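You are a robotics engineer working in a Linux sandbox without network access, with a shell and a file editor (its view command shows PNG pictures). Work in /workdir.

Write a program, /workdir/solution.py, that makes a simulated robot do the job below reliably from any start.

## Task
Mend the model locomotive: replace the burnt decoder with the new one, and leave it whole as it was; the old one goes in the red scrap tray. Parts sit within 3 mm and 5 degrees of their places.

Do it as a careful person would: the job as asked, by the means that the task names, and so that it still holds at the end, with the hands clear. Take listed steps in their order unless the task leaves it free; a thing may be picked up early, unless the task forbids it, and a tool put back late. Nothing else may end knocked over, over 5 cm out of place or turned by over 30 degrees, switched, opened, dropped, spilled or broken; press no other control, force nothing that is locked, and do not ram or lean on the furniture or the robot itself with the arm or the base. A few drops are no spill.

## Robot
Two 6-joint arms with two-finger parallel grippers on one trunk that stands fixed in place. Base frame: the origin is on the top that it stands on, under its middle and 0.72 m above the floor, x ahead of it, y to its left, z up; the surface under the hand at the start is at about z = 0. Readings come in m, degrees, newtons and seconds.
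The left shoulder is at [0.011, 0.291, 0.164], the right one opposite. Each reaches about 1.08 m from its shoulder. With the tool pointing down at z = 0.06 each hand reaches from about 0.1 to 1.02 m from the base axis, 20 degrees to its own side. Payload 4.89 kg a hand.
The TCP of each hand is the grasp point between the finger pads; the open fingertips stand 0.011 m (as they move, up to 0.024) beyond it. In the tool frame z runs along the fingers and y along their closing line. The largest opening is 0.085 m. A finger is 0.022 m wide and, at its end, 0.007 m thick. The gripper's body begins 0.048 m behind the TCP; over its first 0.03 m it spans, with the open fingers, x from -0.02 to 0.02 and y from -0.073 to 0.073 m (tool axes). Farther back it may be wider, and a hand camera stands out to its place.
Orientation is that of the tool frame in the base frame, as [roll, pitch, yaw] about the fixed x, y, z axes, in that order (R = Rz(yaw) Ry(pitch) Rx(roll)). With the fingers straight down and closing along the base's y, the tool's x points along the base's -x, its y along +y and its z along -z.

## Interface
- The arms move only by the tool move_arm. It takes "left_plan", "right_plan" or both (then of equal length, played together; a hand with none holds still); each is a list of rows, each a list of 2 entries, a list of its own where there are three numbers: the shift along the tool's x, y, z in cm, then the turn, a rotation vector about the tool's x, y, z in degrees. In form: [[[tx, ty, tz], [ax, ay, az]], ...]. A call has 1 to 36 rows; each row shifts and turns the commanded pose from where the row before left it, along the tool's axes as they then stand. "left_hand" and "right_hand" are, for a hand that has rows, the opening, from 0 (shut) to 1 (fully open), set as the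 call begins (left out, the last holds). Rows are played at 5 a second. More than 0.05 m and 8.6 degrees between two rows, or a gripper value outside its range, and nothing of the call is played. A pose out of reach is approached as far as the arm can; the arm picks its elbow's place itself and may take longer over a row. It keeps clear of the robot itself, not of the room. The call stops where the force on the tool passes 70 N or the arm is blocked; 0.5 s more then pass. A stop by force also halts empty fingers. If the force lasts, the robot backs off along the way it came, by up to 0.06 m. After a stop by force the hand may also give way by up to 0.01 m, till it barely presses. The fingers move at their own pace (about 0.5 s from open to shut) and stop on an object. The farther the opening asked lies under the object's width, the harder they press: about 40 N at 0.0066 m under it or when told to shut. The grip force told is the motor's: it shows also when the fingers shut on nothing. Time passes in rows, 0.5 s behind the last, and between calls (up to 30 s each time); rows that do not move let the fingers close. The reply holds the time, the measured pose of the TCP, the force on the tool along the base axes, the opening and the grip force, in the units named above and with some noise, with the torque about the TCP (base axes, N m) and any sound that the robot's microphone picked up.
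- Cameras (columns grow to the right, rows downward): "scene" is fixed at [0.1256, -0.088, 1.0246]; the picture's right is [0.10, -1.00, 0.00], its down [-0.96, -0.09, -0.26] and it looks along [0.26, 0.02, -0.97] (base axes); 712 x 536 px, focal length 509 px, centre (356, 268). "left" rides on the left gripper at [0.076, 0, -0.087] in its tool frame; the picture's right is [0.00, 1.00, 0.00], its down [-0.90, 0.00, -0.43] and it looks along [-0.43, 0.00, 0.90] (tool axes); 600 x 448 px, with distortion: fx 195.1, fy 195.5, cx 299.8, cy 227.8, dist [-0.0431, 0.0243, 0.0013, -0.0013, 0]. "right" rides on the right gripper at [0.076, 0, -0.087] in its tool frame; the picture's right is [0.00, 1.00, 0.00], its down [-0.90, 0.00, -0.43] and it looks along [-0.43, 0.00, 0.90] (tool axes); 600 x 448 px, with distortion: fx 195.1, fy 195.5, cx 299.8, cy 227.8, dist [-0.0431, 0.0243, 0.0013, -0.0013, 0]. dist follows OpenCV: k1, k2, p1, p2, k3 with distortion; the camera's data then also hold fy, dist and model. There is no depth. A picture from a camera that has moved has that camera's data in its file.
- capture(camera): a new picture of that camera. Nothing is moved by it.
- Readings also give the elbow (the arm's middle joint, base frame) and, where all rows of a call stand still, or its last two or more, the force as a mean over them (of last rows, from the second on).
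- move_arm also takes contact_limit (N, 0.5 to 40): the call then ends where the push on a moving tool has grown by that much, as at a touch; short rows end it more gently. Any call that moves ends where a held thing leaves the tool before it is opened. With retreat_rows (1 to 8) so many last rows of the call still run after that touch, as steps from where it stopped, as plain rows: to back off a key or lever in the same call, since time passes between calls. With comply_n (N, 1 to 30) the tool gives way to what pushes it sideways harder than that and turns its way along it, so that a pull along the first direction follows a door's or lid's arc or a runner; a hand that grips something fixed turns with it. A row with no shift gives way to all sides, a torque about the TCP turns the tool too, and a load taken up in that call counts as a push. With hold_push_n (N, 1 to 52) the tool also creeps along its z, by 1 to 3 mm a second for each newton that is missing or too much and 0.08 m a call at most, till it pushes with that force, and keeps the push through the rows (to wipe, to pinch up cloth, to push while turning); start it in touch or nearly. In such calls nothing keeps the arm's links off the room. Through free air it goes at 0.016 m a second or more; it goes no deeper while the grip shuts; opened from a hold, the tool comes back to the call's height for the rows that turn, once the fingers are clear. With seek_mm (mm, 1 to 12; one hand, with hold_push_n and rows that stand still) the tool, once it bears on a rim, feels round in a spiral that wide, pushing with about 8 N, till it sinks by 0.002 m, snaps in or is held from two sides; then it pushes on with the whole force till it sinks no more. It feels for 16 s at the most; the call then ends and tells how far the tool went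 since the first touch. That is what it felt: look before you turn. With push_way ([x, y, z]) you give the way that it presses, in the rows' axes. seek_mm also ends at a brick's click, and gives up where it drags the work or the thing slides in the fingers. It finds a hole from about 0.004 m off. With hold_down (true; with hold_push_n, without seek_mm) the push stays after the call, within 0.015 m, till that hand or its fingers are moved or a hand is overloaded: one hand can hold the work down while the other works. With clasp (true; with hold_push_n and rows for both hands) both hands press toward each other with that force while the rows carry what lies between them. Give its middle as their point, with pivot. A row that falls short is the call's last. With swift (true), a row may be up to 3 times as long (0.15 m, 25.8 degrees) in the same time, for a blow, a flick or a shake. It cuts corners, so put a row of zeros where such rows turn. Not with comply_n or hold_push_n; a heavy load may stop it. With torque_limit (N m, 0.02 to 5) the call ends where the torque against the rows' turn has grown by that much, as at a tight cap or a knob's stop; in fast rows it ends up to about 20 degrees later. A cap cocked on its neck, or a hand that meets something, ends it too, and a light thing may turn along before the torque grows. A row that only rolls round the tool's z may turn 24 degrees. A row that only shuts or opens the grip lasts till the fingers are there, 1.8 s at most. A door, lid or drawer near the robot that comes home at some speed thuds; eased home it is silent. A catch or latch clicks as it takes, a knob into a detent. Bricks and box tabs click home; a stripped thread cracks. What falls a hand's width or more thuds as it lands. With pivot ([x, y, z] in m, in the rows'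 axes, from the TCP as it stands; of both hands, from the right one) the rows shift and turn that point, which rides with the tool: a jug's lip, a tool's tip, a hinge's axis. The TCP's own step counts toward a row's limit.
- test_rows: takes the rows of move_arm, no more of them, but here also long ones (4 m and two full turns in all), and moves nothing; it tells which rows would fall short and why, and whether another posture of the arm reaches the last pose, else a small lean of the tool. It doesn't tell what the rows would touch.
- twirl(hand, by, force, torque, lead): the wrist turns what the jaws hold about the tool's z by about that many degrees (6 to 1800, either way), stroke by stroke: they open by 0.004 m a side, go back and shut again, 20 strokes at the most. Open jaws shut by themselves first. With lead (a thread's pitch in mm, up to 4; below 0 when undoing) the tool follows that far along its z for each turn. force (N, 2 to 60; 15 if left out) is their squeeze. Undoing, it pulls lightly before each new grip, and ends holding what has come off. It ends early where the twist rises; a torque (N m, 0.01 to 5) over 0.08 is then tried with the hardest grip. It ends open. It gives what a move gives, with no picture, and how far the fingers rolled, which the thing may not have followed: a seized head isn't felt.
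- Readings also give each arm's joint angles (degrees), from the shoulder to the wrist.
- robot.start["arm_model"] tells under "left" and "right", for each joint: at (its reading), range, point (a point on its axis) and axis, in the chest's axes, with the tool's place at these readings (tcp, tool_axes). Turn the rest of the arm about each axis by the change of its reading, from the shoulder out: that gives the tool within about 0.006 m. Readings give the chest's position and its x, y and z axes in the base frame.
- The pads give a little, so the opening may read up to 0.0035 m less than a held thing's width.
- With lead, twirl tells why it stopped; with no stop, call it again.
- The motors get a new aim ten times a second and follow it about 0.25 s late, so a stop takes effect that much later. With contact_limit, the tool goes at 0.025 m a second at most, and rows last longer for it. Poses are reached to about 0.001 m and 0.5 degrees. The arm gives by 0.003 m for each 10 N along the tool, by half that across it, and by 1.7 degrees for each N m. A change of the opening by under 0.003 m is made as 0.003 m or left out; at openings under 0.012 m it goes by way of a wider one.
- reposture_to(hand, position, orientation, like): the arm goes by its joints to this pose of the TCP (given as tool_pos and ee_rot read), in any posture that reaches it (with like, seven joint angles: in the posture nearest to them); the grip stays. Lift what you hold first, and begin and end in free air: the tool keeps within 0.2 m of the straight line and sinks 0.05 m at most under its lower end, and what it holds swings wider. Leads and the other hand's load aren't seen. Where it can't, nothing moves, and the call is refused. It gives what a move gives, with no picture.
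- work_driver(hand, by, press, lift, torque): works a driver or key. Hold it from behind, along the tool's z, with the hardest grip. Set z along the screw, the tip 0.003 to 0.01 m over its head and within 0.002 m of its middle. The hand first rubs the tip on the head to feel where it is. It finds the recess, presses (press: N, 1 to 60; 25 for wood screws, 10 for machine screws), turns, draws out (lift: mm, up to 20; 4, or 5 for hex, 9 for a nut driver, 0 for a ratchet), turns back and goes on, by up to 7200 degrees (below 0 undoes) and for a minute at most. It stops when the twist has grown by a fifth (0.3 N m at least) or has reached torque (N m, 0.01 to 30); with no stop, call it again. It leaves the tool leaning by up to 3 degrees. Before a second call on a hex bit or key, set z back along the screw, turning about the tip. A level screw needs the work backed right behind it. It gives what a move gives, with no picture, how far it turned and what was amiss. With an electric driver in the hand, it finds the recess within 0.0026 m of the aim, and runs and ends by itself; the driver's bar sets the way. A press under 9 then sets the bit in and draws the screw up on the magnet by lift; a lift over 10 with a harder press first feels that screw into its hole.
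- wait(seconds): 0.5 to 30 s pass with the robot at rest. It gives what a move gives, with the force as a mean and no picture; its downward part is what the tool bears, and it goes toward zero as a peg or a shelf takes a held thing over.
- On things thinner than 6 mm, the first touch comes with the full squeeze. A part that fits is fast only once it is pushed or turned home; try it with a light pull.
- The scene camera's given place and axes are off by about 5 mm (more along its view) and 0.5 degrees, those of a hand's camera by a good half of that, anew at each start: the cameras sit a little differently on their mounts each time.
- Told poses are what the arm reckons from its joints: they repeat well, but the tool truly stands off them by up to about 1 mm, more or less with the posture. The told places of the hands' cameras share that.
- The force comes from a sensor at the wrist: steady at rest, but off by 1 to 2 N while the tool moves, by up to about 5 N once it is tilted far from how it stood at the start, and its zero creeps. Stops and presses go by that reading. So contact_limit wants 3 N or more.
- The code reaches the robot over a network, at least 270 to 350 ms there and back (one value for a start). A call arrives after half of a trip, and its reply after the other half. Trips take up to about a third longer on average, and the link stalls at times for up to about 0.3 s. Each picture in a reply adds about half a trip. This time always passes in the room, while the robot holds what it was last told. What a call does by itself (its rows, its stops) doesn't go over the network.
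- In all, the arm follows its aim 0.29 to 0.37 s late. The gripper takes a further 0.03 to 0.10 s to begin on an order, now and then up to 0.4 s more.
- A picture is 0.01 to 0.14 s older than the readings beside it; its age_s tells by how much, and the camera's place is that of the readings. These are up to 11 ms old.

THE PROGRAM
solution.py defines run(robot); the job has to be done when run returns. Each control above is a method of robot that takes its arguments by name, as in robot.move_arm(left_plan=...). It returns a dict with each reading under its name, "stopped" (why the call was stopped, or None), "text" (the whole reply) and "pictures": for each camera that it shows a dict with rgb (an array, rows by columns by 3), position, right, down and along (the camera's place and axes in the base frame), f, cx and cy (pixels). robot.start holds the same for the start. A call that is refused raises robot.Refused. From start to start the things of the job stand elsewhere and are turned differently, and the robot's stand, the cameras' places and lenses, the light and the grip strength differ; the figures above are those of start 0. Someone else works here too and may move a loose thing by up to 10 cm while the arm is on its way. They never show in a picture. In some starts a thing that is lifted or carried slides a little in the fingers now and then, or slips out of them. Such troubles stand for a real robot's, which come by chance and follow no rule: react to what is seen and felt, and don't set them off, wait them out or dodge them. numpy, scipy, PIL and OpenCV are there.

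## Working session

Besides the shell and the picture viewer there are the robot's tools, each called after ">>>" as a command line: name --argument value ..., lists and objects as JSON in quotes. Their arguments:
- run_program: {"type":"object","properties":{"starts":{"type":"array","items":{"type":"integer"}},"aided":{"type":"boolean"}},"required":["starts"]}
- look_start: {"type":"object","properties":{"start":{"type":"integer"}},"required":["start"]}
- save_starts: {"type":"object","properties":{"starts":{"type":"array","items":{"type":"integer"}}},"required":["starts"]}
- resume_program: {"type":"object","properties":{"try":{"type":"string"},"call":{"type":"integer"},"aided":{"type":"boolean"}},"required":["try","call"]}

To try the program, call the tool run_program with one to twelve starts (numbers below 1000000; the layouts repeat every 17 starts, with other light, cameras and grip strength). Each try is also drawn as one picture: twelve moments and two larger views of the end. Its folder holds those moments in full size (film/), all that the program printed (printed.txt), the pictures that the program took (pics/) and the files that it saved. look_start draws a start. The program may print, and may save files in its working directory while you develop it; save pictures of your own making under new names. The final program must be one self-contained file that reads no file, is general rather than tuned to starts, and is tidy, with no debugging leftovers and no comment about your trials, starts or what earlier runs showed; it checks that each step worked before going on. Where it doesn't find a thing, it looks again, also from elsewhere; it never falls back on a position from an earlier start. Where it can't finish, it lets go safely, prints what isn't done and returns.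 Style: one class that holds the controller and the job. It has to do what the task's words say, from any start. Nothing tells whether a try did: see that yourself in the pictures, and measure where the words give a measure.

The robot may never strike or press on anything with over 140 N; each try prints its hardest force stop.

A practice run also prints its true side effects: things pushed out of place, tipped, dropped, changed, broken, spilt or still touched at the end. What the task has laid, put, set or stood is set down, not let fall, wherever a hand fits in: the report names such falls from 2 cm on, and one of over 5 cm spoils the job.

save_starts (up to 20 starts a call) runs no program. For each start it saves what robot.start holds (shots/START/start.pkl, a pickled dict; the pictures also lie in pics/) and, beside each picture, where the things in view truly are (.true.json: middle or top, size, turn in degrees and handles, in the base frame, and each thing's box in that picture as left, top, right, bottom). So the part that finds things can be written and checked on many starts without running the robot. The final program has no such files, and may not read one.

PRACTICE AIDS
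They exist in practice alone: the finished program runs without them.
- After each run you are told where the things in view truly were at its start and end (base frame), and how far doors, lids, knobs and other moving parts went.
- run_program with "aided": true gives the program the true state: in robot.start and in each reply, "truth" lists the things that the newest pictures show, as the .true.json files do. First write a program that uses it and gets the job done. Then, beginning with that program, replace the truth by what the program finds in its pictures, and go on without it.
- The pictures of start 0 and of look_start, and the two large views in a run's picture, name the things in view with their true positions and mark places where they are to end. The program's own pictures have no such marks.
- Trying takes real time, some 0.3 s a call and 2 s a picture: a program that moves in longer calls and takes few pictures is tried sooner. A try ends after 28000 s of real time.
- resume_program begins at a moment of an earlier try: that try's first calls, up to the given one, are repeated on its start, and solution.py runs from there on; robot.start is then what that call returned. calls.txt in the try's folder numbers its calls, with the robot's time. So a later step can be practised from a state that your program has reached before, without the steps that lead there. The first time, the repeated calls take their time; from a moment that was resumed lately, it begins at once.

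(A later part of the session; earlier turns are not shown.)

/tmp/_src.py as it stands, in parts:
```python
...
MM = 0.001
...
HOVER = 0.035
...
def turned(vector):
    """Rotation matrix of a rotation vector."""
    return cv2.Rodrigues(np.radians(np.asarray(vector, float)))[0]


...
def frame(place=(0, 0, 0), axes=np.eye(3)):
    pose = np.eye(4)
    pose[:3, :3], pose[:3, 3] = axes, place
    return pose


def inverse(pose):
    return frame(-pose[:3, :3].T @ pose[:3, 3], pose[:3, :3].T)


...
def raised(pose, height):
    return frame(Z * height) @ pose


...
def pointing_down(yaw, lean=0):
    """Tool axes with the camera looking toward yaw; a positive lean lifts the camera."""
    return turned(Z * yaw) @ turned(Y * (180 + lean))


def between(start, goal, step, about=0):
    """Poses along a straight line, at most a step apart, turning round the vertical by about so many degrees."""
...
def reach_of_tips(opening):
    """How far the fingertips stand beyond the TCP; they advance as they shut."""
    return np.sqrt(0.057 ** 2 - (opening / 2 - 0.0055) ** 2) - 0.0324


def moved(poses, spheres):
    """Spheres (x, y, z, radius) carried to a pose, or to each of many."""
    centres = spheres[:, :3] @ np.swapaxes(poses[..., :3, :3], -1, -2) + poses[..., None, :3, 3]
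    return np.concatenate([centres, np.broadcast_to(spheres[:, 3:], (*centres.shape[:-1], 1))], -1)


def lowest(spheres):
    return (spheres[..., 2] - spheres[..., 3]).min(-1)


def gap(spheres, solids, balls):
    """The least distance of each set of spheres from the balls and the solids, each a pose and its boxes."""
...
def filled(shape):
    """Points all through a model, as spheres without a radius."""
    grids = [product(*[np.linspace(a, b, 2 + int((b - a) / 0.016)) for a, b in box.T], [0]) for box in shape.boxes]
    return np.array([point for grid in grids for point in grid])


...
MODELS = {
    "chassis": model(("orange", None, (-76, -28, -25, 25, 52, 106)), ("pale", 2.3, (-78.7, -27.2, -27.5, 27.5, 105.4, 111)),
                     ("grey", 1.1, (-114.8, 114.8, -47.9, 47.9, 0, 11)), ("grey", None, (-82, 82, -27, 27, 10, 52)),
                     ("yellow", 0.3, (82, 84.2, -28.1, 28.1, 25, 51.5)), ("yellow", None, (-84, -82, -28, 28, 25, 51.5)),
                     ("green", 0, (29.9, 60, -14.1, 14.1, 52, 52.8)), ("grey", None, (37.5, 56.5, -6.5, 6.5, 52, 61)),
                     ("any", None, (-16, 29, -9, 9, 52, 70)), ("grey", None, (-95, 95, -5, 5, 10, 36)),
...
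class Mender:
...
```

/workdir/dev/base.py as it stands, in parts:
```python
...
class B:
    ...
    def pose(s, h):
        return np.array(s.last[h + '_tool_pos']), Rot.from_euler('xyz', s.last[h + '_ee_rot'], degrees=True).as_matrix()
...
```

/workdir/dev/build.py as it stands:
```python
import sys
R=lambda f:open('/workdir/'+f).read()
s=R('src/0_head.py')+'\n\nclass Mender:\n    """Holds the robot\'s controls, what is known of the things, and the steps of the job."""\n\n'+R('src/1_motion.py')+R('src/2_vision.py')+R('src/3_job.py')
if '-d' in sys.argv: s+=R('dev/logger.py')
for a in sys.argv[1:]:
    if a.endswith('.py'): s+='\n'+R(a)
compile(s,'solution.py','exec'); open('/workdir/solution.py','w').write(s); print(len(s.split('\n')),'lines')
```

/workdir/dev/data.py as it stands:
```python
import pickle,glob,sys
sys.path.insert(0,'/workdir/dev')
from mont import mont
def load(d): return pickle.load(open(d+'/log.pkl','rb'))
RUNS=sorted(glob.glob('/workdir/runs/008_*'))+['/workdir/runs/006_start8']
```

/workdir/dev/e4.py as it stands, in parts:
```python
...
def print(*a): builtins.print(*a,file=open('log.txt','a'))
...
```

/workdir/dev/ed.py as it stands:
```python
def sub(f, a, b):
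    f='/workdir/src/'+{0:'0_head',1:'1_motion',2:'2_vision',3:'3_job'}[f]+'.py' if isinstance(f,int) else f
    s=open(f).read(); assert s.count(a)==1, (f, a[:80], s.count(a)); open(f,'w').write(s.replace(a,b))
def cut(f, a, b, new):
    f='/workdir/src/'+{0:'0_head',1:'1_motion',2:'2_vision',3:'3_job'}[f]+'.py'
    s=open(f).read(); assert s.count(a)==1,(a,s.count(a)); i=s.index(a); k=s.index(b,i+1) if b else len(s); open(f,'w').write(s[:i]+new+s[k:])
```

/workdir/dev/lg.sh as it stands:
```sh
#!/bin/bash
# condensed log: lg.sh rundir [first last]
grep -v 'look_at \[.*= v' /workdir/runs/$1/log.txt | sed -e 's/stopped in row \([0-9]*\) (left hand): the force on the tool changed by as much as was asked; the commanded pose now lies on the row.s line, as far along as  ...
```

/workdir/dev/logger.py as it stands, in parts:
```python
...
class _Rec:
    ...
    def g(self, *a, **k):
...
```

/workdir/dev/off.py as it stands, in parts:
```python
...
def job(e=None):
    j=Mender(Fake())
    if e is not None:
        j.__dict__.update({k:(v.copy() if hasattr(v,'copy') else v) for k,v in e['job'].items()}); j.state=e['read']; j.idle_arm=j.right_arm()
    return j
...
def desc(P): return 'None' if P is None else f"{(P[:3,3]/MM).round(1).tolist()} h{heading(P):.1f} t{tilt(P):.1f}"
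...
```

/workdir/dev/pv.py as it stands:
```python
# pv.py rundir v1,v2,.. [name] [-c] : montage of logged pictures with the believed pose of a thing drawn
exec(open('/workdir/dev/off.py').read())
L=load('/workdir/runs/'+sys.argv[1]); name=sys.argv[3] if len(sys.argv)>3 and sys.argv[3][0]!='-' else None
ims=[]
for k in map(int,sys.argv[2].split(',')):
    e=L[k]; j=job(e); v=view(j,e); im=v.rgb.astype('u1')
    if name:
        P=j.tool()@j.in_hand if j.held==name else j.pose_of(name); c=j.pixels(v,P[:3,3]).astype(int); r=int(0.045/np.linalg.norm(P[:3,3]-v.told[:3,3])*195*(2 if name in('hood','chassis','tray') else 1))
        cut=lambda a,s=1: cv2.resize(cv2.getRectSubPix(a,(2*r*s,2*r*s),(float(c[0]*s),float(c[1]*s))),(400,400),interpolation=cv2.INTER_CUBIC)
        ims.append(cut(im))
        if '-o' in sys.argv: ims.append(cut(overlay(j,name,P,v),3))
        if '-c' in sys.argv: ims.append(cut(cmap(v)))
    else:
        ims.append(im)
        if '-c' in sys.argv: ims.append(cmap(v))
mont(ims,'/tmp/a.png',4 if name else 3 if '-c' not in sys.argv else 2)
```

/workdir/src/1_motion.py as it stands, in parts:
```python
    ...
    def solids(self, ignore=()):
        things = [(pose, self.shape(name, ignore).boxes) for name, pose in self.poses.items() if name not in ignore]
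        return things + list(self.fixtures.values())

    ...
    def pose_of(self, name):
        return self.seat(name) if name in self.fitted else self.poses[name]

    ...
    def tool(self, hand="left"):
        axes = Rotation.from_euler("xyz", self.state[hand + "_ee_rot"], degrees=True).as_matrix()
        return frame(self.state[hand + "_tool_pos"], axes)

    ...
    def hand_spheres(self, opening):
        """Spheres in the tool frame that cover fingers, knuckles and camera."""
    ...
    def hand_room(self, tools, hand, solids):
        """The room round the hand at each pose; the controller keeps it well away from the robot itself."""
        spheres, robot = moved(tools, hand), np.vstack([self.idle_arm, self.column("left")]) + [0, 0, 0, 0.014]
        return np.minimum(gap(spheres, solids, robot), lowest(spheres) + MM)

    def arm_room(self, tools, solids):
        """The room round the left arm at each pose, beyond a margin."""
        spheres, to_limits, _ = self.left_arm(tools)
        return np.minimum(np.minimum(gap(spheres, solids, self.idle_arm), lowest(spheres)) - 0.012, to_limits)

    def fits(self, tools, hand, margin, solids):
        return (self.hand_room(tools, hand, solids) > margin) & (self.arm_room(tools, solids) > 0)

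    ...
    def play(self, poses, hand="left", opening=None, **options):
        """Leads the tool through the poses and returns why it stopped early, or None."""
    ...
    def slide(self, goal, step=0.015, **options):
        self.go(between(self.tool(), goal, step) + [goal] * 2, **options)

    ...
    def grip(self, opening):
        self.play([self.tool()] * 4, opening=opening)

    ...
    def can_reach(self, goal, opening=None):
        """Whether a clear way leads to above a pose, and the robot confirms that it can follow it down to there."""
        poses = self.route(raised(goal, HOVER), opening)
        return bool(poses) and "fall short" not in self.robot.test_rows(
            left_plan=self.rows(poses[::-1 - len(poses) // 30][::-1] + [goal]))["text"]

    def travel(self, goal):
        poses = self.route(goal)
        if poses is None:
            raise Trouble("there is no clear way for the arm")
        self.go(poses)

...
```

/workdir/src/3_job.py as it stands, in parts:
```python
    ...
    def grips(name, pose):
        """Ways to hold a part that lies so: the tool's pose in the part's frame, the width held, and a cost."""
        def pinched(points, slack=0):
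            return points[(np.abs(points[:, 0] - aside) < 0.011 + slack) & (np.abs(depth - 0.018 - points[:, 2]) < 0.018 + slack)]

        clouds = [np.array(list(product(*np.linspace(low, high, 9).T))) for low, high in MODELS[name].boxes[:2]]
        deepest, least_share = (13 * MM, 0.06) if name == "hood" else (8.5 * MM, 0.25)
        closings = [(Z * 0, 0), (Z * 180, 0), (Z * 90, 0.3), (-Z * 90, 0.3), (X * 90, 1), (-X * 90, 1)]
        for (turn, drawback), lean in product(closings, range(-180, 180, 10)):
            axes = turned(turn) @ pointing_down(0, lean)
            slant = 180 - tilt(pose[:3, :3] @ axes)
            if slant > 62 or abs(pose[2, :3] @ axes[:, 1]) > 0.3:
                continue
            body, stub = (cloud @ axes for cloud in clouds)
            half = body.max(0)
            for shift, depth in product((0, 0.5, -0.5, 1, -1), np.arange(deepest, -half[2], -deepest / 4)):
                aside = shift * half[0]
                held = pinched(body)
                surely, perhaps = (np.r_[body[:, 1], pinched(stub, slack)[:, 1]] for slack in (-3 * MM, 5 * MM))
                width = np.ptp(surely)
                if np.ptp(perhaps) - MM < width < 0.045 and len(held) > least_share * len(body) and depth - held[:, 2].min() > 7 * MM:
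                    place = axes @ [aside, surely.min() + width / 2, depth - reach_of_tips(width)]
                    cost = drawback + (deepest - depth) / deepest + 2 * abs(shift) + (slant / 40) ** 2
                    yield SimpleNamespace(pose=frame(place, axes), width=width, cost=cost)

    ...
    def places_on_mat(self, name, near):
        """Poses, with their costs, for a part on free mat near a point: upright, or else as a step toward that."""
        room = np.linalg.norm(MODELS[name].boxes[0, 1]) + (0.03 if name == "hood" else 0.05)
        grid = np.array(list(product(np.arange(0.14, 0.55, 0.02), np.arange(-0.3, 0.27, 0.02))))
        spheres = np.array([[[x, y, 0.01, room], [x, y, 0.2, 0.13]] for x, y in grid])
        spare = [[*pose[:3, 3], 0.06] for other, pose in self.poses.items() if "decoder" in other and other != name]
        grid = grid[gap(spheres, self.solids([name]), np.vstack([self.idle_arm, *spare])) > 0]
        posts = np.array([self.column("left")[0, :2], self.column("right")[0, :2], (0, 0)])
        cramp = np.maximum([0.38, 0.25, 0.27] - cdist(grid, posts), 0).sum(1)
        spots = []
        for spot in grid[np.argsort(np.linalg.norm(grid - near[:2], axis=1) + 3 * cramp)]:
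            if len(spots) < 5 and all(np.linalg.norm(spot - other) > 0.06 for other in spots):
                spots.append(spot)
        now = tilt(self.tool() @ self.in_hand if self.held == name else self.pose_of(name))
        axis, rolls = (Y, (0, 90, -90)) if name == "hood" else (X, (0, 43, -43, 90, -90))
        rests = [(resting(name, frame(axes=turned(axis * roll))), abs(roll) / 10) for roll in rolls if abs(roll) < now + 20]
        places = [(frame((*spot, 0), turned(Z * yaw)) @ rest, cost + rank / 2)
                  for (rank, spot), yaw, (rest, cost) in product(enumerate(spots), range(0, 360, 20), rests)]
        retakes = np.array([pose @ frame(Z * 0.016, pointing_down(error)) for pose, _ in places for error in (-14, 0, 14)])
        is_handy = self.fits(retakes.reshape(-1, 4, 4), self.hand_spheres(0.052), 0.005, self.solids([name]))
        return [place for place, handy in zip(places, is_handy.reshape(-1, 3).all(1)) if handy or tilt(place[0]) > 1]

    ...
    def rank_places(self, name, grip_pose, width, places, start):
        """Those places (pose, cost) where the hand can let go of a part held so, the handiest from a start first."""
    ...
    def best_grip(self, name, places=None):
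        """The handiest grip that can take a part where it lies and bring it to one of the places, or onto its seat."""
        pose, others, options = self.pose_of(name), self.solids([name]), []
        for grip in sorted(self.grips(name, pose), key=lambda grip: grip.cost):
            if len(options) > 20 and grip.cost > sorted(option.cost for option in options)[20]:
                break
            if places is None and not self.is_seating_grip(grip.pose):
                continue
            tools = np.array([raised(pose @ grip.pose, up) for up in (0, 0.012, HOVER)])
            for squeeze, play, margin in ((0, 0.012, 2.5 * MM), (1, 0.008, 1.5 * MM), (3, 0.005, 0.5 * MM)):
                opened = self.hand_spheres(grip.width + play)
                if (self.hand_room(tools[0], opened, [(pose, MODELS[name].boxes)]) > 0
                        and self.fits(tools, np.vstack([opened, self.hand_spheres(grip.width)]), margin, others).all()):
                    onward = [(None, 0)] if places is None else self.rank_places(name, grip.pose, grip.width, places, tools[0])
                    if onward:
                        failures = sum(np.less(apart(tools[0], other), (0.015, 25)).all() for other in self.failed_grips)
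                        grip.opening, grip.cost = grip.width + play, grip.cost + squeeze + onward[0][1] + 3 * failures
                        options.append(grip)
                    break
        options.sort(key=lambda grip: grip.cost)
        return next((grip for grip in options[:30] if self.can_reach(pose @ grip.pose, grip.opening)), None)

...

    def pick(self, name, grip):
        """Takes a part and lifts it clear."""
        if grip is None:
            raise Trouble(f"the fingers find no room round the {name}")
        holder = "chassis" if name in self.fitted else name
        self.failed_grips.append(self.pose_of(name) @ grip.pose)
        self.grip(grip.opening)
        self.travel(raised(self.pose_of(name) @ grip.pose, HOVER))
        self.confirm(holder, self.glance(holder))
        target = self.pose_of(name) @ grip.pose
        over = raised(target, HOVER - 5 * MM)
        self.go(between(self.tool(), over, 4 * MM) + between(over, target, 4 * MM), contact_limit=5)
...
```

>>> run_program --starts '[5,1,7,14]' --aided true

```text
start 5: the program ran to its end; ended at 553 s after 268 calls; force stops 0; side effects: none; picture: runs/014_start5/film.png
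truly, at the start (base frame, m): locomotive chassis middle [0.169, 0.039, 0.056], turned -98.0 degrees; new decoder middle [0.114, -0.274, 0.009], turned 64.0 degrees; engine hood middle [0.165, 0.015, 0.077], turned -98.0 degrees; loco scrap top [0.186, -0.288, 0.004], turned -91.0 degrees; locomotive leaflet middle [0.364, -0.127, 0.133], turned -87.0 degrees; red scrap tray middle [0.186, -0.288, 0.013], turned -91.0 degrees
truly, at the end (base frame, m): locomotive chassis middle [0.168, 0.039, 0.056], turned -98.0 degrees; new decoder middle [0.162, -0.008, 0.064], turned -98.0 degrees; engine hood middle [0.237, 0.052, 0.023], turned -98.0 degrees; burnt decoder middle [0.186, -0.289, 0.013], turned -90.0 degrees; loco scrap top [0.186, -0.288, 0.004], turned -91.0 degrees; locomotive leaflet middle [0.364, -0.127, 0.133], turned -87.0 degrees; red scrap tray middle [0.186, -0.288, 0.013], turned -91.0 degrees
Stopped, as the fingers find no room round the hood. Not done: putting the hood back, checking the scrap tray.

start 1: the program ran to its end; ended at 857 s after 366 calls; force stops 0; side effects: none; picture: runs/014_start1/film.png
truly, at the start (base frame, m): locomotive chassis middle [0.22, -0.087, 0.056], turned -95.0 degrees; new decoder middle [0.313, -0.236, 0.009], turned -165.0 degrees; engine hood middle [0.218, -0.111, 0.077], turned -95.0 degrees; loco scrap top [0.4, -0.258, 0.004], turned -91.0 degrees; locomotive leaflet middle [0.559, -0.114, 0.133], turned -90.0 degrees; red scrap tray middle [0.4, -0.258, 0.013], turned -91.0 degrees; decoder holder middle [0.285, -0.299, 0.006], turned -83.0 degrees
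truly, at the end (base frame, m): locomotive chassis middle [0.22, -0.087, 0.056], turned -95.0 degrees; engine hood middle [0.218, -0.111, 0.077], turned 85.0 degrees; burnt decoder middle [0.401, -0.264, 0.013], turned -96.0 degrees; loco scrap top [0.4, -0.258, 0.004], turned -91.0 degrees; locomotive leaflet middle [0.559, -0.114, 0.133], turned -90.0 degrees; red scrap tray middle [0.4, -0.258, 0.013], turned -91.0 degrees; decoder holder middle [0.285, -0.301, 0.006], turned -82.0 degrees
The new decoder is in, the hood is back on and the old decoder lies in the scrap tray.

start 7: the program ran to its end; ended at 556 s after 258 calls; force stops 0; side effects: none; picture: runs/014_start7/film.png
truly, at the start (base frame, m): locomotive chassis middle [0.24, 0.024, 0.056], turned -121.0 degrees; new decoder middle [0.23, -0.254, 0.015], turned -72.0 degrees; engine hood middle [0.228, 0.004, 0.077], turned -121.0 degrees; loco scrap top [0.385, -0.342, 0.004], turned -99.0 degrees; locomotive leaflet middle [0.555, -0.104, 0.133], turned -91.0 degrees; red scrap tray middle [0.385, -0.342, 0.013], turned -99.0 degrees
truly, at the end (base frame, m): locomotive chassis middle [0.24, 0.025, 0.056], turned -121.0 degrees; engine hood middle [0.228, 0.004, 0.077], turned -121.0 degrees; burnt decoder middle [0.371, -0.361, 0.013], turned 40.0 degrees; loco scrap top [0.385, -0.342, 0.004], turned -99.0 degrees; locomotive leaflet middle [0.555, -0.104, 0.133], turned -91.0 degrees; decoder holder middle [0.23, -0.254, 0.006], turned -72.0 degrees
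The new decoder is in, the hood is back on and the old decoder lies in the scrap tray.

start 14: the program ran to its end; ended at 362 s after 178 calls; force stops 0; side effects: none; picture: runs/014_start14/film.png
truly, at the start (base frame, m): locomotive chassis middle [0.214, -0.022, 0.056], turned -38.0 degrees; new decoder middle [0.271, -0.231, 0.011], turned 161.0 degrees; engine hood middle [0.233, -0.037, 0.077], turned -38.0 degrees; loco scrap top [0.429, -0.17, 0.004], turned -72.0 degrees; locomotive leaflet middle [0.62, -0.034, 0.133], turned -89.0 degrees; red scrap tray middle [0.429, -0.17, 0.013], turned -72.0 degrees
truly, at the end (base frame, m): locomotive chassis middle [0.214, -0.022, 0.056], turned -39.0 degrees; new decoder middle [0.189, -0.186, 0.009], turned 19.0 degrees; engine hood middle [0.3, 0.121, 0.025], turned -40.0 degrees; burnt decoder middle [0.458, -0.194, 0.019], turned -44.0 degrees; loco scrap top [0.429, -0.17, 0.004], turned -72.0 degrees; red scrap tray middle [0.429, -0.17, 0.013], turned -72.0 degrees; decoder holder middle [0.318, -0.241, 0.006], turned -87.0 degrees; locomotive leaflet middle [0.62, -0.034, 0.133], turned -89.0 degrees
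Stopped, as the fingers find no room round the new decoder. Not done: fitting the new decoder, putting the hood back, checking the scrap tray.
```

```bash
cd /workdir; cat > dev/lg2.sh <<'EOF'
#!/bin/bash
# shorter log: lg2.sh rundir pattern count
/workdir/dev/lg.sh $1 1 5000 | grep -v 'settle\|> examine\|> let_go\|touch r\|check_load\|^ *pick\|rec .*\[v[0-9]*\] = True\|> back_off\|confirm' | awk "/$2/{p=1} p" | sed -e 's/RuntimeError//' | cut -c1-${4:-150} | head -$3
EOF
chmod +x dev/lg2.sh; dev/lg2.sh 014_start14 'DROP new' 22; echo; dev/lg2.sh 014_start5 'put_hood_on' 24; echo; dev/lg2.sh 014_start1 'DROP' 200 | grep -v 'new\|old\|tray\|feel_down'
```

```text
      DROP new [252.7,-81.5,95.6]h-67.9t6.1
 !! press_home new 0.02 0:  the new slipped in the fingers
217.5 #115 > fit_new_decoder 
  rec new [v34,v35] = True [188.9,-186.7,6.4]h-158.9t173.6 TRUE [0.189,-0.186,0.009] 19.0 180
  rec new [v34,v35,v36] = True [189.2,-186.8,6.1]h-160.8t178.2 TRUE [0.189,-0.186,0.009] 19.0 180 (1.0s)
 read_label [v34,v35,v36] = 0 
 best_grip new list423 = None  (2.7s)
 231.3 #121 > pick new None
 !! pick new None:  the fingers find no room round the new
237.8 #123 > fit_new_decoder 
  rec new [v38,v39] = True [189.0,-186.8,6.1]h-161.1t176.8 TRUE [0.189,-0.186,0.009] 19.0 180
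  rec new [v38,v39,v40] = True [189.0,-186.8,5.9]h-160.8t176.8 TRUE [0.189,-0.186,0.009] 19.0 180 (1.0s)
 read_label [v38,v39,v40] = 0 
 best_grip new list423 = None  (2.5s)
 249.4 #129 > pick new None
 !! pick new None:  the fingers find no room round the new
255.6 #131 > fit_new_decoder 
  rec new [v42,v43] = True [188.9,-186.6,6.3]h-158.5t170.9 TRUE [0.189,-0.186,0.009] 19.0 180
  rec new [v42,v43,v44] = True [189.0,-186.7,5.8]h-160.8t176.7 TRUE [0.189,-0.186,0.009] 19.0 180
 read_label [v42,v43,v44] = 0 
 best_grip new list423 = None  (2.5s)
 267.5 #137 > pick new None

357.1 #173 > put_hood_on 
  rec hood [v51,v52] = True [360.1,240.8,19.2]h-100.1t0.5 TRUE [0.361,0.241,0.025] -100.0 0
  rec hood [v51,v52,v53] = True [360.3,240.6,18.9]h-100.0t1.3 TRUE [0.361,0.241,0.025] -100.0 0
 best_grip hood = grip([-0.0,0.0,9.7]h180.0t180.0 [0. 0. 0.] o0.052 c0.00) 
 371.4 #180 > pick hood grip([-0.0,0.0,9.7]h180.0t180.0 [0. 0. 0.] o0.052 c0.00)
 398.8 #191 > press_home hood 0.075 0.0015
      DROP hood [179.7,29.6,161.2]h-98.1t0.3
 !! press_home hood 0.075 0.0015:  the hood slipped in the fingers
412.6 #199 > put_hood_on 
  rec hood [v58,v59] = True [238.4,45.5,4.0]h-103.8t154.2 TRUE [0.237,0.052,0.023] -98.0 148
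  rec hood [v58,v59,v60] = True [233.9,52.0,26.5]h-98.3t146.8 TRUE [0.237,0.052,0.023] -98.0 148
 best_grip hood = None 
 best_grip hood list192 = None 
 424.9 #205 > pick hood None
 !! pick hood None:  the fingers find no room round the hood
428.6 #207 > put_hood_on 
  rec hood [v62,v63] = True [233.8,52.3,27.0]h-98.3t147.6 TRUE [0.237,0.052,0.023] -98.0 148
  rec hood [v62,v63,v64] = True [233.7,52.2,26.8]h-98.3t147.6 TRUE [0.237,0.052,0.023] -98.0 148
 best_grip hood = None 
 best_grip hood list192 = None 
 443.5 #213 > pick hood None
 !! pick hood None:  the fingers find no room round the hood
447.3 #215 > put_hood_on 
  rec hood [v66,v67] = True [234.0,51.9,24.9]h-98.1t123.7 TRUE [0.237,0.052,0.023] -98.0 148

      DROP hood [258.1,-90.2,161.9]h-96.9t0.2
 !! set_down list79:  the hood slipped in the fingers
76.2 #37 > take_hood_off 
  rec hood [v11,v12] = True [426.5,-99.9,19.5]h-98.3t89.4 TRUE [0.423,-0.1,0.02] -98.0 90
  rec hood [v11,v12,v13] = True [426.5,-99.9,19.5]h-98.3t89.4 TRUE [0.423,-0.1,0.02] -98.0 90
 best_grip hood = None 
 best_grip hood list260 = grip([25.0,21.0,0.2]h130.0t90.0 [84. 39. 39.] o0.050 c14.36)  (3.7s)
 89.5 #44 > pick hood grip([25.0,21.0,0.2]h130.0t90.0 [84. 39. 39.] o0.050 c14.36)
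 118.5 #54 > set_down list260
  rec hood [v18,v19] = True [361.1,-81.1,47.7]h-19.4t89.4 TRUE [0.356,-0.082,0.049] 28.0 90
  rec hood [v18,v19,v20] = True [360.6,-81.0,47.6]h-119.1t90.1 TRUE [0.356,-0.082,0.049] 28.0 90
 best_grip hood = None 
 best_grip hood list259 = grip([32.3,-0.0,27.1]h-0.0t130.0 [ -76.   -0. -163.] o0.052 c5.85)  (36.0s)
 148.7 #68 > pick hood grip([32.3,-0.0,27.1]h-0.0t130.0 [ -76.   -0. -163.] o0.052 c5.85)
 204.8 #78 > set_down list259
  rec hood [v25,v26] = True [359.5,-79.5,18.8]h79.0t0.6 TRUE [0.361,-0.08,0.025] 79.0 0
  rec hood [v25,v26,v27] = True [359.5,-79.4,18.8]h79.1t0.4 TRUE [0.361,-0.08,0.025] 79.0 0
 best_grip hood = grip([-0.0,0.0,9.7]h180.0t180.0 [0. 0. 0.] o0.052 c0.00) 
 233.7 #92 > pick hood grip([-0.0,0.0,9.7]h180.0t180.0 [0. 0. 0.] o0.052 c0.00)
 253.8 #102 > set_down list78
      #123 293.6 {} ['heard: pop'] [0.214,-0.1333,0.0966] [0.0,-0.4,-0.4] 0.0181
 read_label [v41,v42,v43] = 1.181 
 read_label [v46,v47,v48] = 1.262 
 read_label [v53,v54,v55] = 1.183 
 439.5 #195 > set_down list76
 read_label [v60,v61,v62] = 1.271 
525.7 #236 > put_hood_on 
      TRUTH moved engine hood [0.361,-0.041,0.025] 80.0 -> [0.317,0.027,0.025] 86.0 0
  rec hood [v70,v71] = True [316.2,28.4,19.5]h85.3t0.6 TRUE [0.317,0.027,0.025] 86.0 0
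  rec hood [v70,v71,v72] = True [316.3,27.6,19.0]h85.5t0.1 TRUE [0.317,0.027,0.025] 86.0 0
 best_grip hood = grip([-0.0,0.0,9.7]h180.0t180.0 [0. 0. 0.] o0.052 c0.00) 
 539.2 #243 > pick hood grip([-0.0,0.0,9.7]h180.0t180.0 [0. 0. 0.] o0.052 c0.00)
 567.6 #254 > press_home hood 0.075 0.0015
      DROP hood [271.2,-32.6,160.3]h5.7t0.4
 !! press_home hood 0.075 0.0015:  the hood slipped in the fingers
582.0 #262 > put_hood_on 
  rec hood [v77,v78] = True [407.3,-28.7,19.6]h-41.2t89.6 TRUE [0.405,-0.034,0.02] 139.0 90
  rec hood [v77,v78,v79] = True [407.3,-28.8,19.7]h-41.1t89.7 TRUE [0.405,-0.034,0.02] 139.0 90
 best_grip hood = None 
 best_grip hood list259 = grip([7.5,24.4,0.2]h-130.0t90.0 [ 84. -39. -39.] o0.050 c13.62)  (2.3s)
 595.0 #269 > pick hood grip([7.5,24.4,0.2]h-130.0t90.0 [ 84. -39. -39.] o0.050 c13.62)
 620.2 #279 > set_down list259
  rec hood [v84,v85] = True [359.3,-38.3,47.8]h175.7t89.8 TRUE [0.356,-0.043,0.049] 38.0 90
  rec hood [v84,v85,v86] = True [358.8,-38.7,48.9]h85.4t90.1 TRUE [0.356,-0.043,0.049] 38.0 90
 best_grip hood = None 
 best_grip hood list259 = grip([-8.4,0.0,4.8]h-0.0t120.0 [  90.    0. -156.] o0.052 c2.90)  (24.1s)
 649.1 #293 > pick hood grip([-8.4,0.0,4.8]h-0.0t120.0 [  90.    0. -156.] o0.052 c2.90)
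 !! pick hood grip([-8.4,0.0,4.8]h-0.0t120.0 [  90.    0. -156.] o0.052 c2.90):  the fingers did not shut on the hood
695.5 #304 > put_hood_on 
  rec hood [v90,v91] = True [358.7,-38.1,48.7]h38.5t90.3 TRUE [0.356,-0.042,0.049] 38.0 90
  rec hood [v90,v91,v92] = True [358.7,-38.2,48.7]h52.7t90.1 TRUE [0.356,-0.042,0.049] 38.0 90
 best_grip hood = None 
 best_grip hood list259 = grip([-12.4,0.0,10.4]h180.0t130.0 [  0. -50.   0.] o0.052 c3.19)  (26.9s)
 709.7 #311 > pick hood grip([-12.4,0.0,10.4]h180.0t130.0 [  0. -50.   0.] o0.052 c3.19)
 757.7 #321 > set_down list258
  rec hood [v97,v98] = True [361.8,-34.6,19.0]h-120.2t0.5 TRUE [0.363,-0.036,0.025] 60.0 0
  rec hood [v97,v98,v99] = True [361.7,-34.5,19.1]h-120.2t0.2 TRUE [0.363,-0.036,0.025] 60.0 0
 best_grip hood = grip([-0.0,0.0,9.7]h180.0t180.0 [0. 0. 0.] o0.052 c0.00) 
 785.6 #335 > pick hood grip([-0.0,0.0,9.7]h180.0t180.0 [0. 0. 0.] o0.052 c0.00)
 810.1 #345 > press_home hood 0.075 0.0015
 835.4 #357 > check_seated hood
   rec hood [v105,v106] = True [216.7,-109.8,71.0]h-95.8t1.1 TRUE [0.218,-0.111,0.077] 85.0 0
 check_seated hood = None [0.22,-0.087,0.056] TRUE [0.218,-0.111,0.077] 85.0 0 (1.2s)
851.0 #365 > withdraw 
END 856.4 calls 366 pics 109 cpu 145
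```

```bash
cd /workdir && cat > /tmp/e1.py <<'EOF'
exec(open('/workdir/dev/ed.py').read())
sub(3,'abs(pose[2, :3] @ axes[:, 1]) > 0.3:','abs(pose[2, :3] @ axes[:, 1]) > 0.6:')
sub(3,'(13 * MM, 0.06) if name == "hood" else (8.5 * MM, 0.25)','(13 * MM, 0.06) if name == "hood" else (8.5 * MM, 0.2)')
sub(3,'''        axis, rolls = (Y, (0, 90, -90)) if name == "hood" else (X, (0, 43, -43, 90, -90))
''','''        axis, rolls = (Y, (0, 90, -90)) if name == "hood" else (X, (0, 43, -43, 90, -90, 110, -110))
''')
sub(3,'if abs(roll) < now + 20]','if abs(roll) < now + 12]')
sub(3,'''            if len(options) > 20 and grip.cost > sorted(option.cost for option in options)[20]:
''','''            if len(options) > 12 and grip.cost > sorted(option.cost for option in options)[12] - least:
''')
sub(3,'''        pose, others, options = self.pose_of(name), self.solids([name]), []
''','''        pose, others, options, least = self.pose_of(name), self.solids([name]), [], np.inf
''')
sub(3,'''                        options.append(grip)
''','''                        options, least = options + [grip], min(least, onward[0][1])
''')
EOF
python3 /tmp/e1.py; cat > /tmp/t8.py <<'EOF'
exec(open('/workdir/dev/off.py').read())
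for r,k,n in (('014_start14',37,'new decoder'),('014_start14',41,'new decoder'),('014_start5',61,'hood'),('014_start5',65,'hood'),('014_start1',21,'hood'),('014_start1',14,'hood'),('013_start14',48,'new decoder'),('012_start5',23,'new decoder')):
    L=load('/workdir/runs/'+r); j=job(L[k]); j.state=L[k-1]['read'];t0=time.time()
    pl=j.places_on_mat(n,j.poses[n][:3,3]); g=j.best_grip(n,pl)
    print(r,k,desc(inverse(j.poses['chassis'])@j.poses[n]), g and (desc(g.pose),round(g.width,3),round(g.opening,3),round(g.cost,1),desc(j.rank_places(n,g.pose,g.width,pl,j.poses[n]@g.pose)[0][0])),round(time.time()-t0,1))
EOF
python3 /tmp/t8.py; python3 dev/pv.py 014_start5 59,60,63,64 hood -o
```

```text
014_start14 37 [81.9, -144.6, 6.1] h-122.3 t178.2 ('[0.0, 8.2, -22.4] h90.0 t20.0', np.float64(0.03), np.float64(0.042), np.float64(14.3), '[200.0, -180.0, 10.3] h-140.0 t110.0') 3.0
014_start14 41 [81.8, -144.7, 5.9] h-122.4 t176.8 ('[0.0, 8.2, -22.4] h90.0 t20.0', np.float64(0.03), np.float64(0.042), np.float64(14.3), '[200.0, -180.0, 10.3] h-140.0 t110.0') 2.6
014_start5 61 [-22.0, 64.2, 26.5] h-0.2 t146.8 None 2.2
014_start5 65 [-22.0, 64.0, 26.8] h-0.2 t147.6 None 2.1
014_start1 21 [-17.6, 140.4, 47.6] h-23.5 t90.1 ('[9.7, 0.0, 0.0] h180.0 t90.0', np.float64(0.04), np.float64(0.052), np.float64(9.0), '[360.0, -80.0, 49.3] h0.0 t90.0') 0.6
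014_start1 14 [-6.1, 207.4, 19.5] h-2.8 t89.4 ('[25.0, 21.0, 0.2] h130.0 t90.0', np.float64(0.038), np.float64(0.05), np.float64(14.4), '[360.0, -80.0, 49.3] h0.0 t90.0') 2.2
013_start14 48 [103.1, -121.2, 8.8] h-1.2 t87.9 ('[0.0, 18.8, 10.9] h-90.0 t120.0', np.float64(0.03), np.float64(0.042), np.float64(4.3), '[200.0, -240.0, 12.0] h-40.0 t0.0') 9.0
012_start5 23 [318.7, -7.1, 8.8] h162.3 t87.4 ('[0.0, 21.4, -3.8] h90.0 t80.0', np.float64(0.03), np.float64(0.042), np.float64(8.1), '[180.0, -160.0, 11.2] h120.0 t43.0') 4.0
```

View /tmp/a.png

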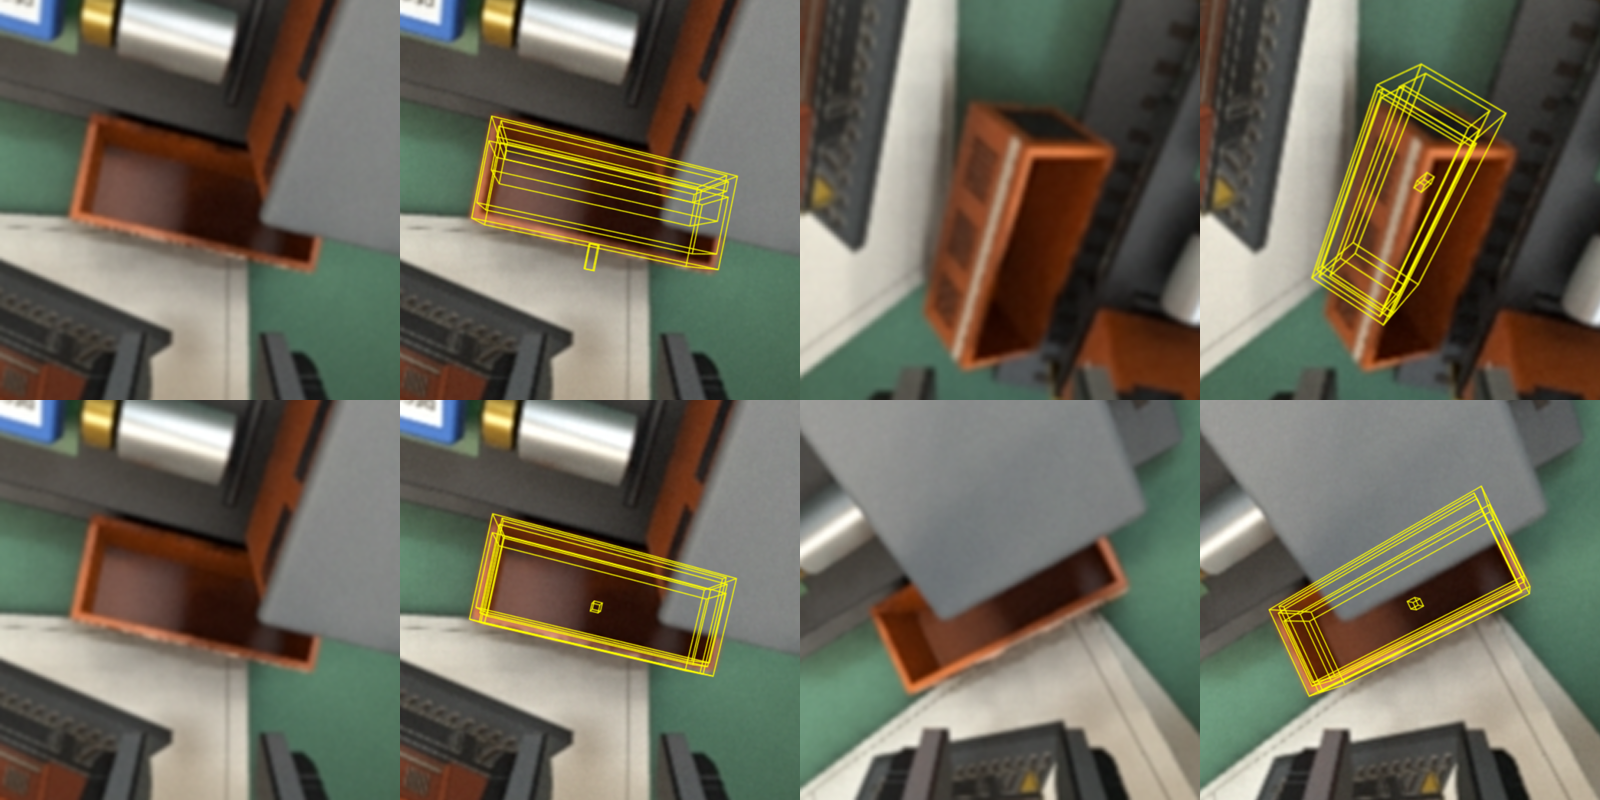

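```bash
cd /workdir && cat > /tmp/e1.py <<'EOF'
exec(open('/workdir/dev/ed.py').read())
sub(3,'[12] - least:','[12]:')
sub(3,'''        pose, others, options, least = self.pose_of(name), self.solids([name]), [], np.inf
''','''        pose, others, options = self.pose_of(name), self.solids([name]), []
''')
sub(3,'''                        options, least = options + [grip], min(least, onward[0][1])
''','''                        options.append(grip)
''')
sub(3,'''    def pick(self, name, grip):
        """Takes a part and lifts it clear."""
        if grip is None:
''','''    def push_clear(self, name):
        """Pushes a part toward free mat with the shut fingertips, if there is a way to."""
        pose, hand, others = self.poses[name], self.hand_spheres(0), self.solids([name])
        points, strokes = moved(pose, filled(MODELS[name])), []
        middle = np.r_[pose[:2, 3], max(lowest(points), 0) + 5 * MM + reach_of_tips(0)]
        for yaw, swing, length in product(range(0, 360, 10), range(0, 360, 90), (0.06, 0.12)):
            way = turned(Z * yaw) @ X
            shifts = np.array([frame(way * distance) for distance in np.linspace(0, length, 7)])
            start = frame(middle + way * (np.min((points[:, :3] - middle) @ way) - 0.018), pointing_down(yaw + swing))
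            rooms = gap(moved(shifts, points), others, self.idle_arm)
            if (rooms.min() > min(rooms[0], 0) - 3 * MM and self.fits(shifts @ start, hand, 2 * MM, others).all()
                    and self.fits(np.array([start, raised(start, HOVER)]), hand, 2 * MM, self.solids()).all()):
                remoteness = np.linalg.norm(middle + way * length - (0.3, -0.05, 0))
                strokes.append((0.1 * remoteness - rooms[-1], start, shifts[-1]))
        for _, start, shift in sorted(strokes, key=lambda stroke: stroke[0])[:20]:
            if self.can_reach(start, MM):
                self.grip(0)
                self.travel(raised(start, HOVER))
                self.slide(start, 5 * MM, contact_limit=5)
                self.play(between(start, shift @ start, 5 * MM), contact_limit=5)
                self.play([frame(-0.1 * shift[:3, 3]) @ self.tool()])
                self.poses[name] = frame(self.tool()[:3, 3] - start[:3, 3]) @ pose
                return

    def pick(self, name, grip):
        """Takes a part and lifts it clear."""
        if grip is None:
            if name in self.poses:
                self.push_clear(name)
''')
EOF
python3 /tmp/e1.py; cat > /tmp/t9.py <<'EOF'
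exec(open('/workdir/dev/off.py').read())
for r,k,n in (('014_start14',37,'new decoder'),('014_start5',61,'hood'),('014_start5',65,'hood'),('013_start1',34,'new decoder'),('013_start14',41,'new decoder'),('012_start5',23,'new decoder'),('012_start10',23,'new decoder')):
    L=load('/workdir/runs/'+r); j=job(L[k]); j.state=L[k-1]['read'];t0=time.time(); out=[]
    j.grip=lambda *a:0; j.travel=lambda *a:0; j.slide=lambda p,*a,**k:out.append(desc(p)); j.play=lambda p,**k:out.append(desc(p[-1]))
    P=desc(j.poses[n]); j.push_clear(n); print(r,k,P,out[:2],round(time.time()-t0,1))
EOF
python3 /tmp/t9.py
```

```text
014_start14 37 [189.2, -186.8, 6.1] h-160.8 t178.2 ['[194.3, -215.5, 29.3] h-80.0 t180.0', '[183.9, -156.4, 29.3] h-80.0 t180.0'] 0.8
014_start5 61 [233.9, 52.0, 26.5] h-98.3 t146.8 [] 1.4
014_start5 65 [233.7, 52.2, 26.8] h-98.3 t147.6 [] 1.2
013_start1 34 [284.3, -100.9, 8.8] h-50.9 t91.3 [] 0.3
013_start14 41 [220.9, -51.6, 57.7] h-41.3 t178.1 [] 0.3
012_start5 23 [116.1, -275.7, 8.8] h64.2 t87.4 ['[127.3, -306.6, 29.3] h20.0 t180.0', '[86.3, -193.8, 29.3] h20.0 t180.0'] 0.4
012_start10 23 [257.2, -338.1, 11.9] h-23.5 t4.0 [] 0.4
```

```bash
cd /workdir && cat > /tmp/t8.py <<'EOF'
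exec(open('/workdir/dev/off.py').read())
np.set_printoptions(suppress=True,linewidth=200,precision=1)
for r,k,name in (('014_start5',61,'hood'),('013_start1',34,'new decoder'),('012_start10',23,'new decoder')):
    L=load('/workdir/runs/'+r); self=j=job(L[k]); j.state=L[k-1]['read']; print(r,{k:desc(v) for k,v in j.poses.items()})
    pose, hand, others = self.poses[name], self.hand_spheres(0), self.solids([name])
    points= moved(pose, filled(MODELS[name])); R=[]
    middle = np.r_[pose[:2, 3], max(lowest(points), 0) + 5 * MM + reach_of_tips(0)]
    for yaw, swing, length in product(range(0, 360, 10), range(0, 360, 90), (0.06,)):
        way = turned(Z * yaw) @ X
        shifts = np.array([frame(way * distance) for distance in np.linspace(0, length, 7)])
        start = frame(middle + way * (np.min((points[:, :3] - middle) @ way) - 0.018), pointing_down(yaw + swing))
        rooms = gap(moved(shifts, points), others, self.idle_arm)
        R.append((yaw,swing,rooms[0]/MM,rooms.min()/MM,j.hand_room(shifts@start,hand,others).min()/MM,j.arm_room(shifts@start,others).min()/MM,j.hand_room(start,hand,j.solids())/MM))
    R=np.array(R); print(R[np.argsort(-R[:,3:].min(1))[:4]])
EOF
python3 /tmp/t8.py
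```

```text
014_start5 {'leaflet': '[261.3, -112.7, 0.0] h0.3 t0.0', 'chassis': '[167.3, 39.4, 0.0] h-98.1 t0.0', 'tray': '[184.5, -290.8, 0.0] h89.7 t0.0', 'holder': '[39.4, -274.1, 0.0] h165.6 t0.0', 'old decoder': '[185.2, -288.6, 16.0] h-90.2 t0.7', 'hood': '[233.9, 52.0, 26.5] h-98.3 t146.8'}
[[ 90.    0.   -6.1  -6.2   0.3  -8.5   1.8]
 [ 90.  270.   -6.1  -6.2  -0.6  -8.5  -6.2]
 [ 90.  180.   -6.1  -6.2   0.3  -8.5   1.8]
 [100.  270.   -6.1  -8.9  -1.   -5.6  -3.6]]
013_start1 {'leaflet': '[460.2, -119.5, 0.0] h0.3 t0.0', 'chassis': '[219.1, -85.4, 0.0] h-95.1 t0.0', 'tray': '[400.8, -259.7, 0.0] h-89.1 t0.0', 'holder': '[283.9, -298.2, 0.0] h-82.9 t0.0', 'hood': '[354.1, -45.1, 46.7] h29.1 t88.4', 'old decoder': '[398.6, -235.3, 17.8] h17.4 t89.4', 'new decoder': '[284.3, -100.9, 8.8] h-50.9 t91.3'}
[[ 70.   90.    3.8   3.8  -1.2  -3.4  -1.2]
 [250.  270.    3.8  -3.7  -0.5  -3.4   5. ]
 [240.  270.    3.8  -5.5  -5.3   0.   -4.4]
 [ 60.   90.    3.8  -1.9  -5.6  -0.   -5.6]]
012_start10 {'leaflet': '[476.5, -109.6, 0.0] h-1.2 t0.0', 'chassis': '[313.4, 8.4, 0.0] h-127.5 t0.0', 'tray': '[382.5, -254.1, 0.0] h-178.0 t0.0', 'holder': '[263.3, -268.0, 0.0] h-84.7 t0.0', 'new decoder': '[257.2, -338.1, 11.9] h-23.5 t4.0', 'hood': '[400.3, 179.6, 18.8] h-119.9 t0.7', 'old decoder': '[381.7, -256.5, 15.9] h-118.4 t0.9'}
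[[320.  270.   14.1  14.1  -1.8 -16.5  -1.8]
 [320.  180.   14.1  14.1   1.3 -16.5   1.6]
 [320.   90.   14.1  14.1  -1.8 -16.5  -1.8]
 [320.    0.   14.1  14.1   1.3 -16.5   1.6]]
```

```bash
cd /workdir && cat > /tmp/e1.py <<'EOF'
exec(open('/workdir/dev/ed.py').read())
cut(3,'        points, strokes = moved','        for _, start, shift in sorted','''        points, strokes = moved(pose, filled(MODELS[name])), []
        for yaw, length in product(range(0, 360, 10), (0.06, 0.12)):
            way = turned(Z * yaw) @ X
            shifts = np.array([frame(way * distance) for distance in np.linspace(0, length, 7)])
            rooms = gap(moved(shifts, points), others, self.idle_arm)
            if rooms.min() < min(rooms[0], 0) - 4 * MM:
                continue
            tips = pose[:3, 3] + way * (np.min((points[:, :3] - pose[:3, 3]) @ way) - 0.02) - Z * 2 * MM
            for swing, lean in product(range(0, 360, 45), (0, 15, -15, 30)):
                start = frame(tips, pointing_down(yaw + swing, lean)) @ frame(-Z * reach_of_tips(0))
                if (self.fits(np.array([start, raised(start, HOVER)]), hand, 0, self.solids()).all()
                        and self.fits(shifts @ start, hand, 0, others).all()):
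                    remoteness = np.linalg.norm(pose[:3, 3] + way * length - (0.3, -0.05, 0))
                    strokes.append((0.1 * remoteness - rooms[-1] + abs(lean) / 3000, start, shifts[-1]))
''')
EOF
python3 /tmp/e1.py; python3 /tmp/t9.py
```

```text
014_start14 37 [189.2, -186.8, 6.1] h-160.8 t178.2 ['[194.6, -217.5, 28.4] h-80.0 t180.0', '[184.2, -158.4, 28.4] h-80.0 t180.0'] 4.8
014_start5 61 [233.9, 52.0, 26.5] h-98.3 t146.8 ['[246.1, 121.1, 48.8] h170.0 t180.0', '[235.7, 62.0, 48.8] h170.0 t180.0'] 0.8
014_start5 65 [233.7, 52.2, 26.8] h-98.3 t147.6 ['[245.9, 121.2, 49.2] h170.0 t180.0', '[235.5, 62.1, 49.2] h170.0 t180.0'] 0.8
013_start1 34 [284.3, -100.9, 8.8] h-50.9 t91.3 ['[285.3, -144.7, 27.9] h125.0 t150.0', '[295.7, -85.7, 27.9] h125.0 t150.0'] 1.2
013_start14 41 [220.9, -51.6, 57.7] h-41.3 t178.1 ['[194.9, -36.6, 79.2] h150.0 t165.0', '[246.8, -66.6, 79.2] h150.0 t165.0'] 1.3
012_start5 23 [116.1, -275.7, 8.8] h64.2 t87.4 ['[106.1, -303.1, 30.3] h70.0 t165.0', '[147.2, -190.3, 30.3] h70.0 t165.0'] 1.8
012_start10 23 [257.2, -338.1, 11.9] h-23.5 t4.0 ['[291.7, -361.3, 33.4] h5.0 t165.0', '[199.8, -284.2, 33.4] h5.0 t165.0'] 1.9
```

```bash
cd /workdir && cat > dev/mkresume.py <<'EOF'
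# mkresume.py RUN picture_index first_step -> /workdir/dev/_resume.py ; prints the call to resume from
import sys,pickle,base64
L=pickle.load(open('/workdir/runs/'+sys.argv[1]+'/log.pkl','rb')); e=L[int(sys.argv[2])]
open('/workdir/dev/_resume.py','w').write(f'''
import base64
_J = pickle.loads(base64.b64decode({base64.b64encode(pickle.dumps(e['job']))!r}))
def _init(self, robot):
    self.robot, self.state = robot, robot.start
    self.__dict__.update(_J); self.latched = False; self.failed_grips = []
    self.state = robot.wait(seconds=0.5)
Mender.__init__ = _init
for _k in 'park_idle_arm prepare take_hood_off scrap_old_decoder fit_new_decoder put_hood_on'.split():
    if _k == {sys.argv[3]!r}: break
    setattr(Mender, _k, lambda self: None)
''')
print('call',e['call'])
EOF
python3 dev/mkresume.py 014_start5 60 put_hood_on; python3 dev/build.py -d dev/_resume.py; sed -n 203,206p runs/014_start5/calls.txt
```

```text
call 205
1338 lines
203 420.5 s capture
204 424.9 s move_arm
205 425.2 s capture
206 428.6 s move_arm
```

>>> resume_program --try "014_start5" --call 205 --aided true

```text
start 5: the program ran to its end; ended at 1009 s after 208 calls; force stops 0; side effects: none; picture: runs/015_start5/film.png
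truly, at the start (base frame, m): locomotive chassis middle [0.169, 0.039, 0.056], turned -98.0 degrees; new decoder middle [0.114, -0.274, 0.009], turned 64.0 degrees; engine hood middle [0.165, 0.015, 0.077], turned -98.0 degrees; loco scrap top [0.186, -0.288, 0.004], turned -91.0 degrees; locomotive leaflet middle [0.364, -0.127, 0.133], turned -87.0 degrees; red scrap tray middle [0.186, -0.288, 0.013], turned -91.0 degrees
truly, at the end (base frame, m): locomotive chassis middle [0.168, 0.039, 0.056], turned -98.0 degrees; new decoder middle [0.162, -0.008, 0.064], turned -98.0 degrees; engine hood middle [0.365, 0.236, 0.049], turned -62.0 degrees; burnt decoder middle [0.186, -0.289, 0.013], turned -90.0 degrees; loco scrap top [0.186, -0.288, 0.004], turned -91.0 degrees; locomotive leaflet middle [0.364, -0.127, 0.133], turned -87.0 degrees; red scrap tray middle [0.186, -0.288, 0.013], turned -91.0 degrees
Stopped, as the fingers did not shut on the hood. Not done: putting the hood back, checking the scrap tray.
```

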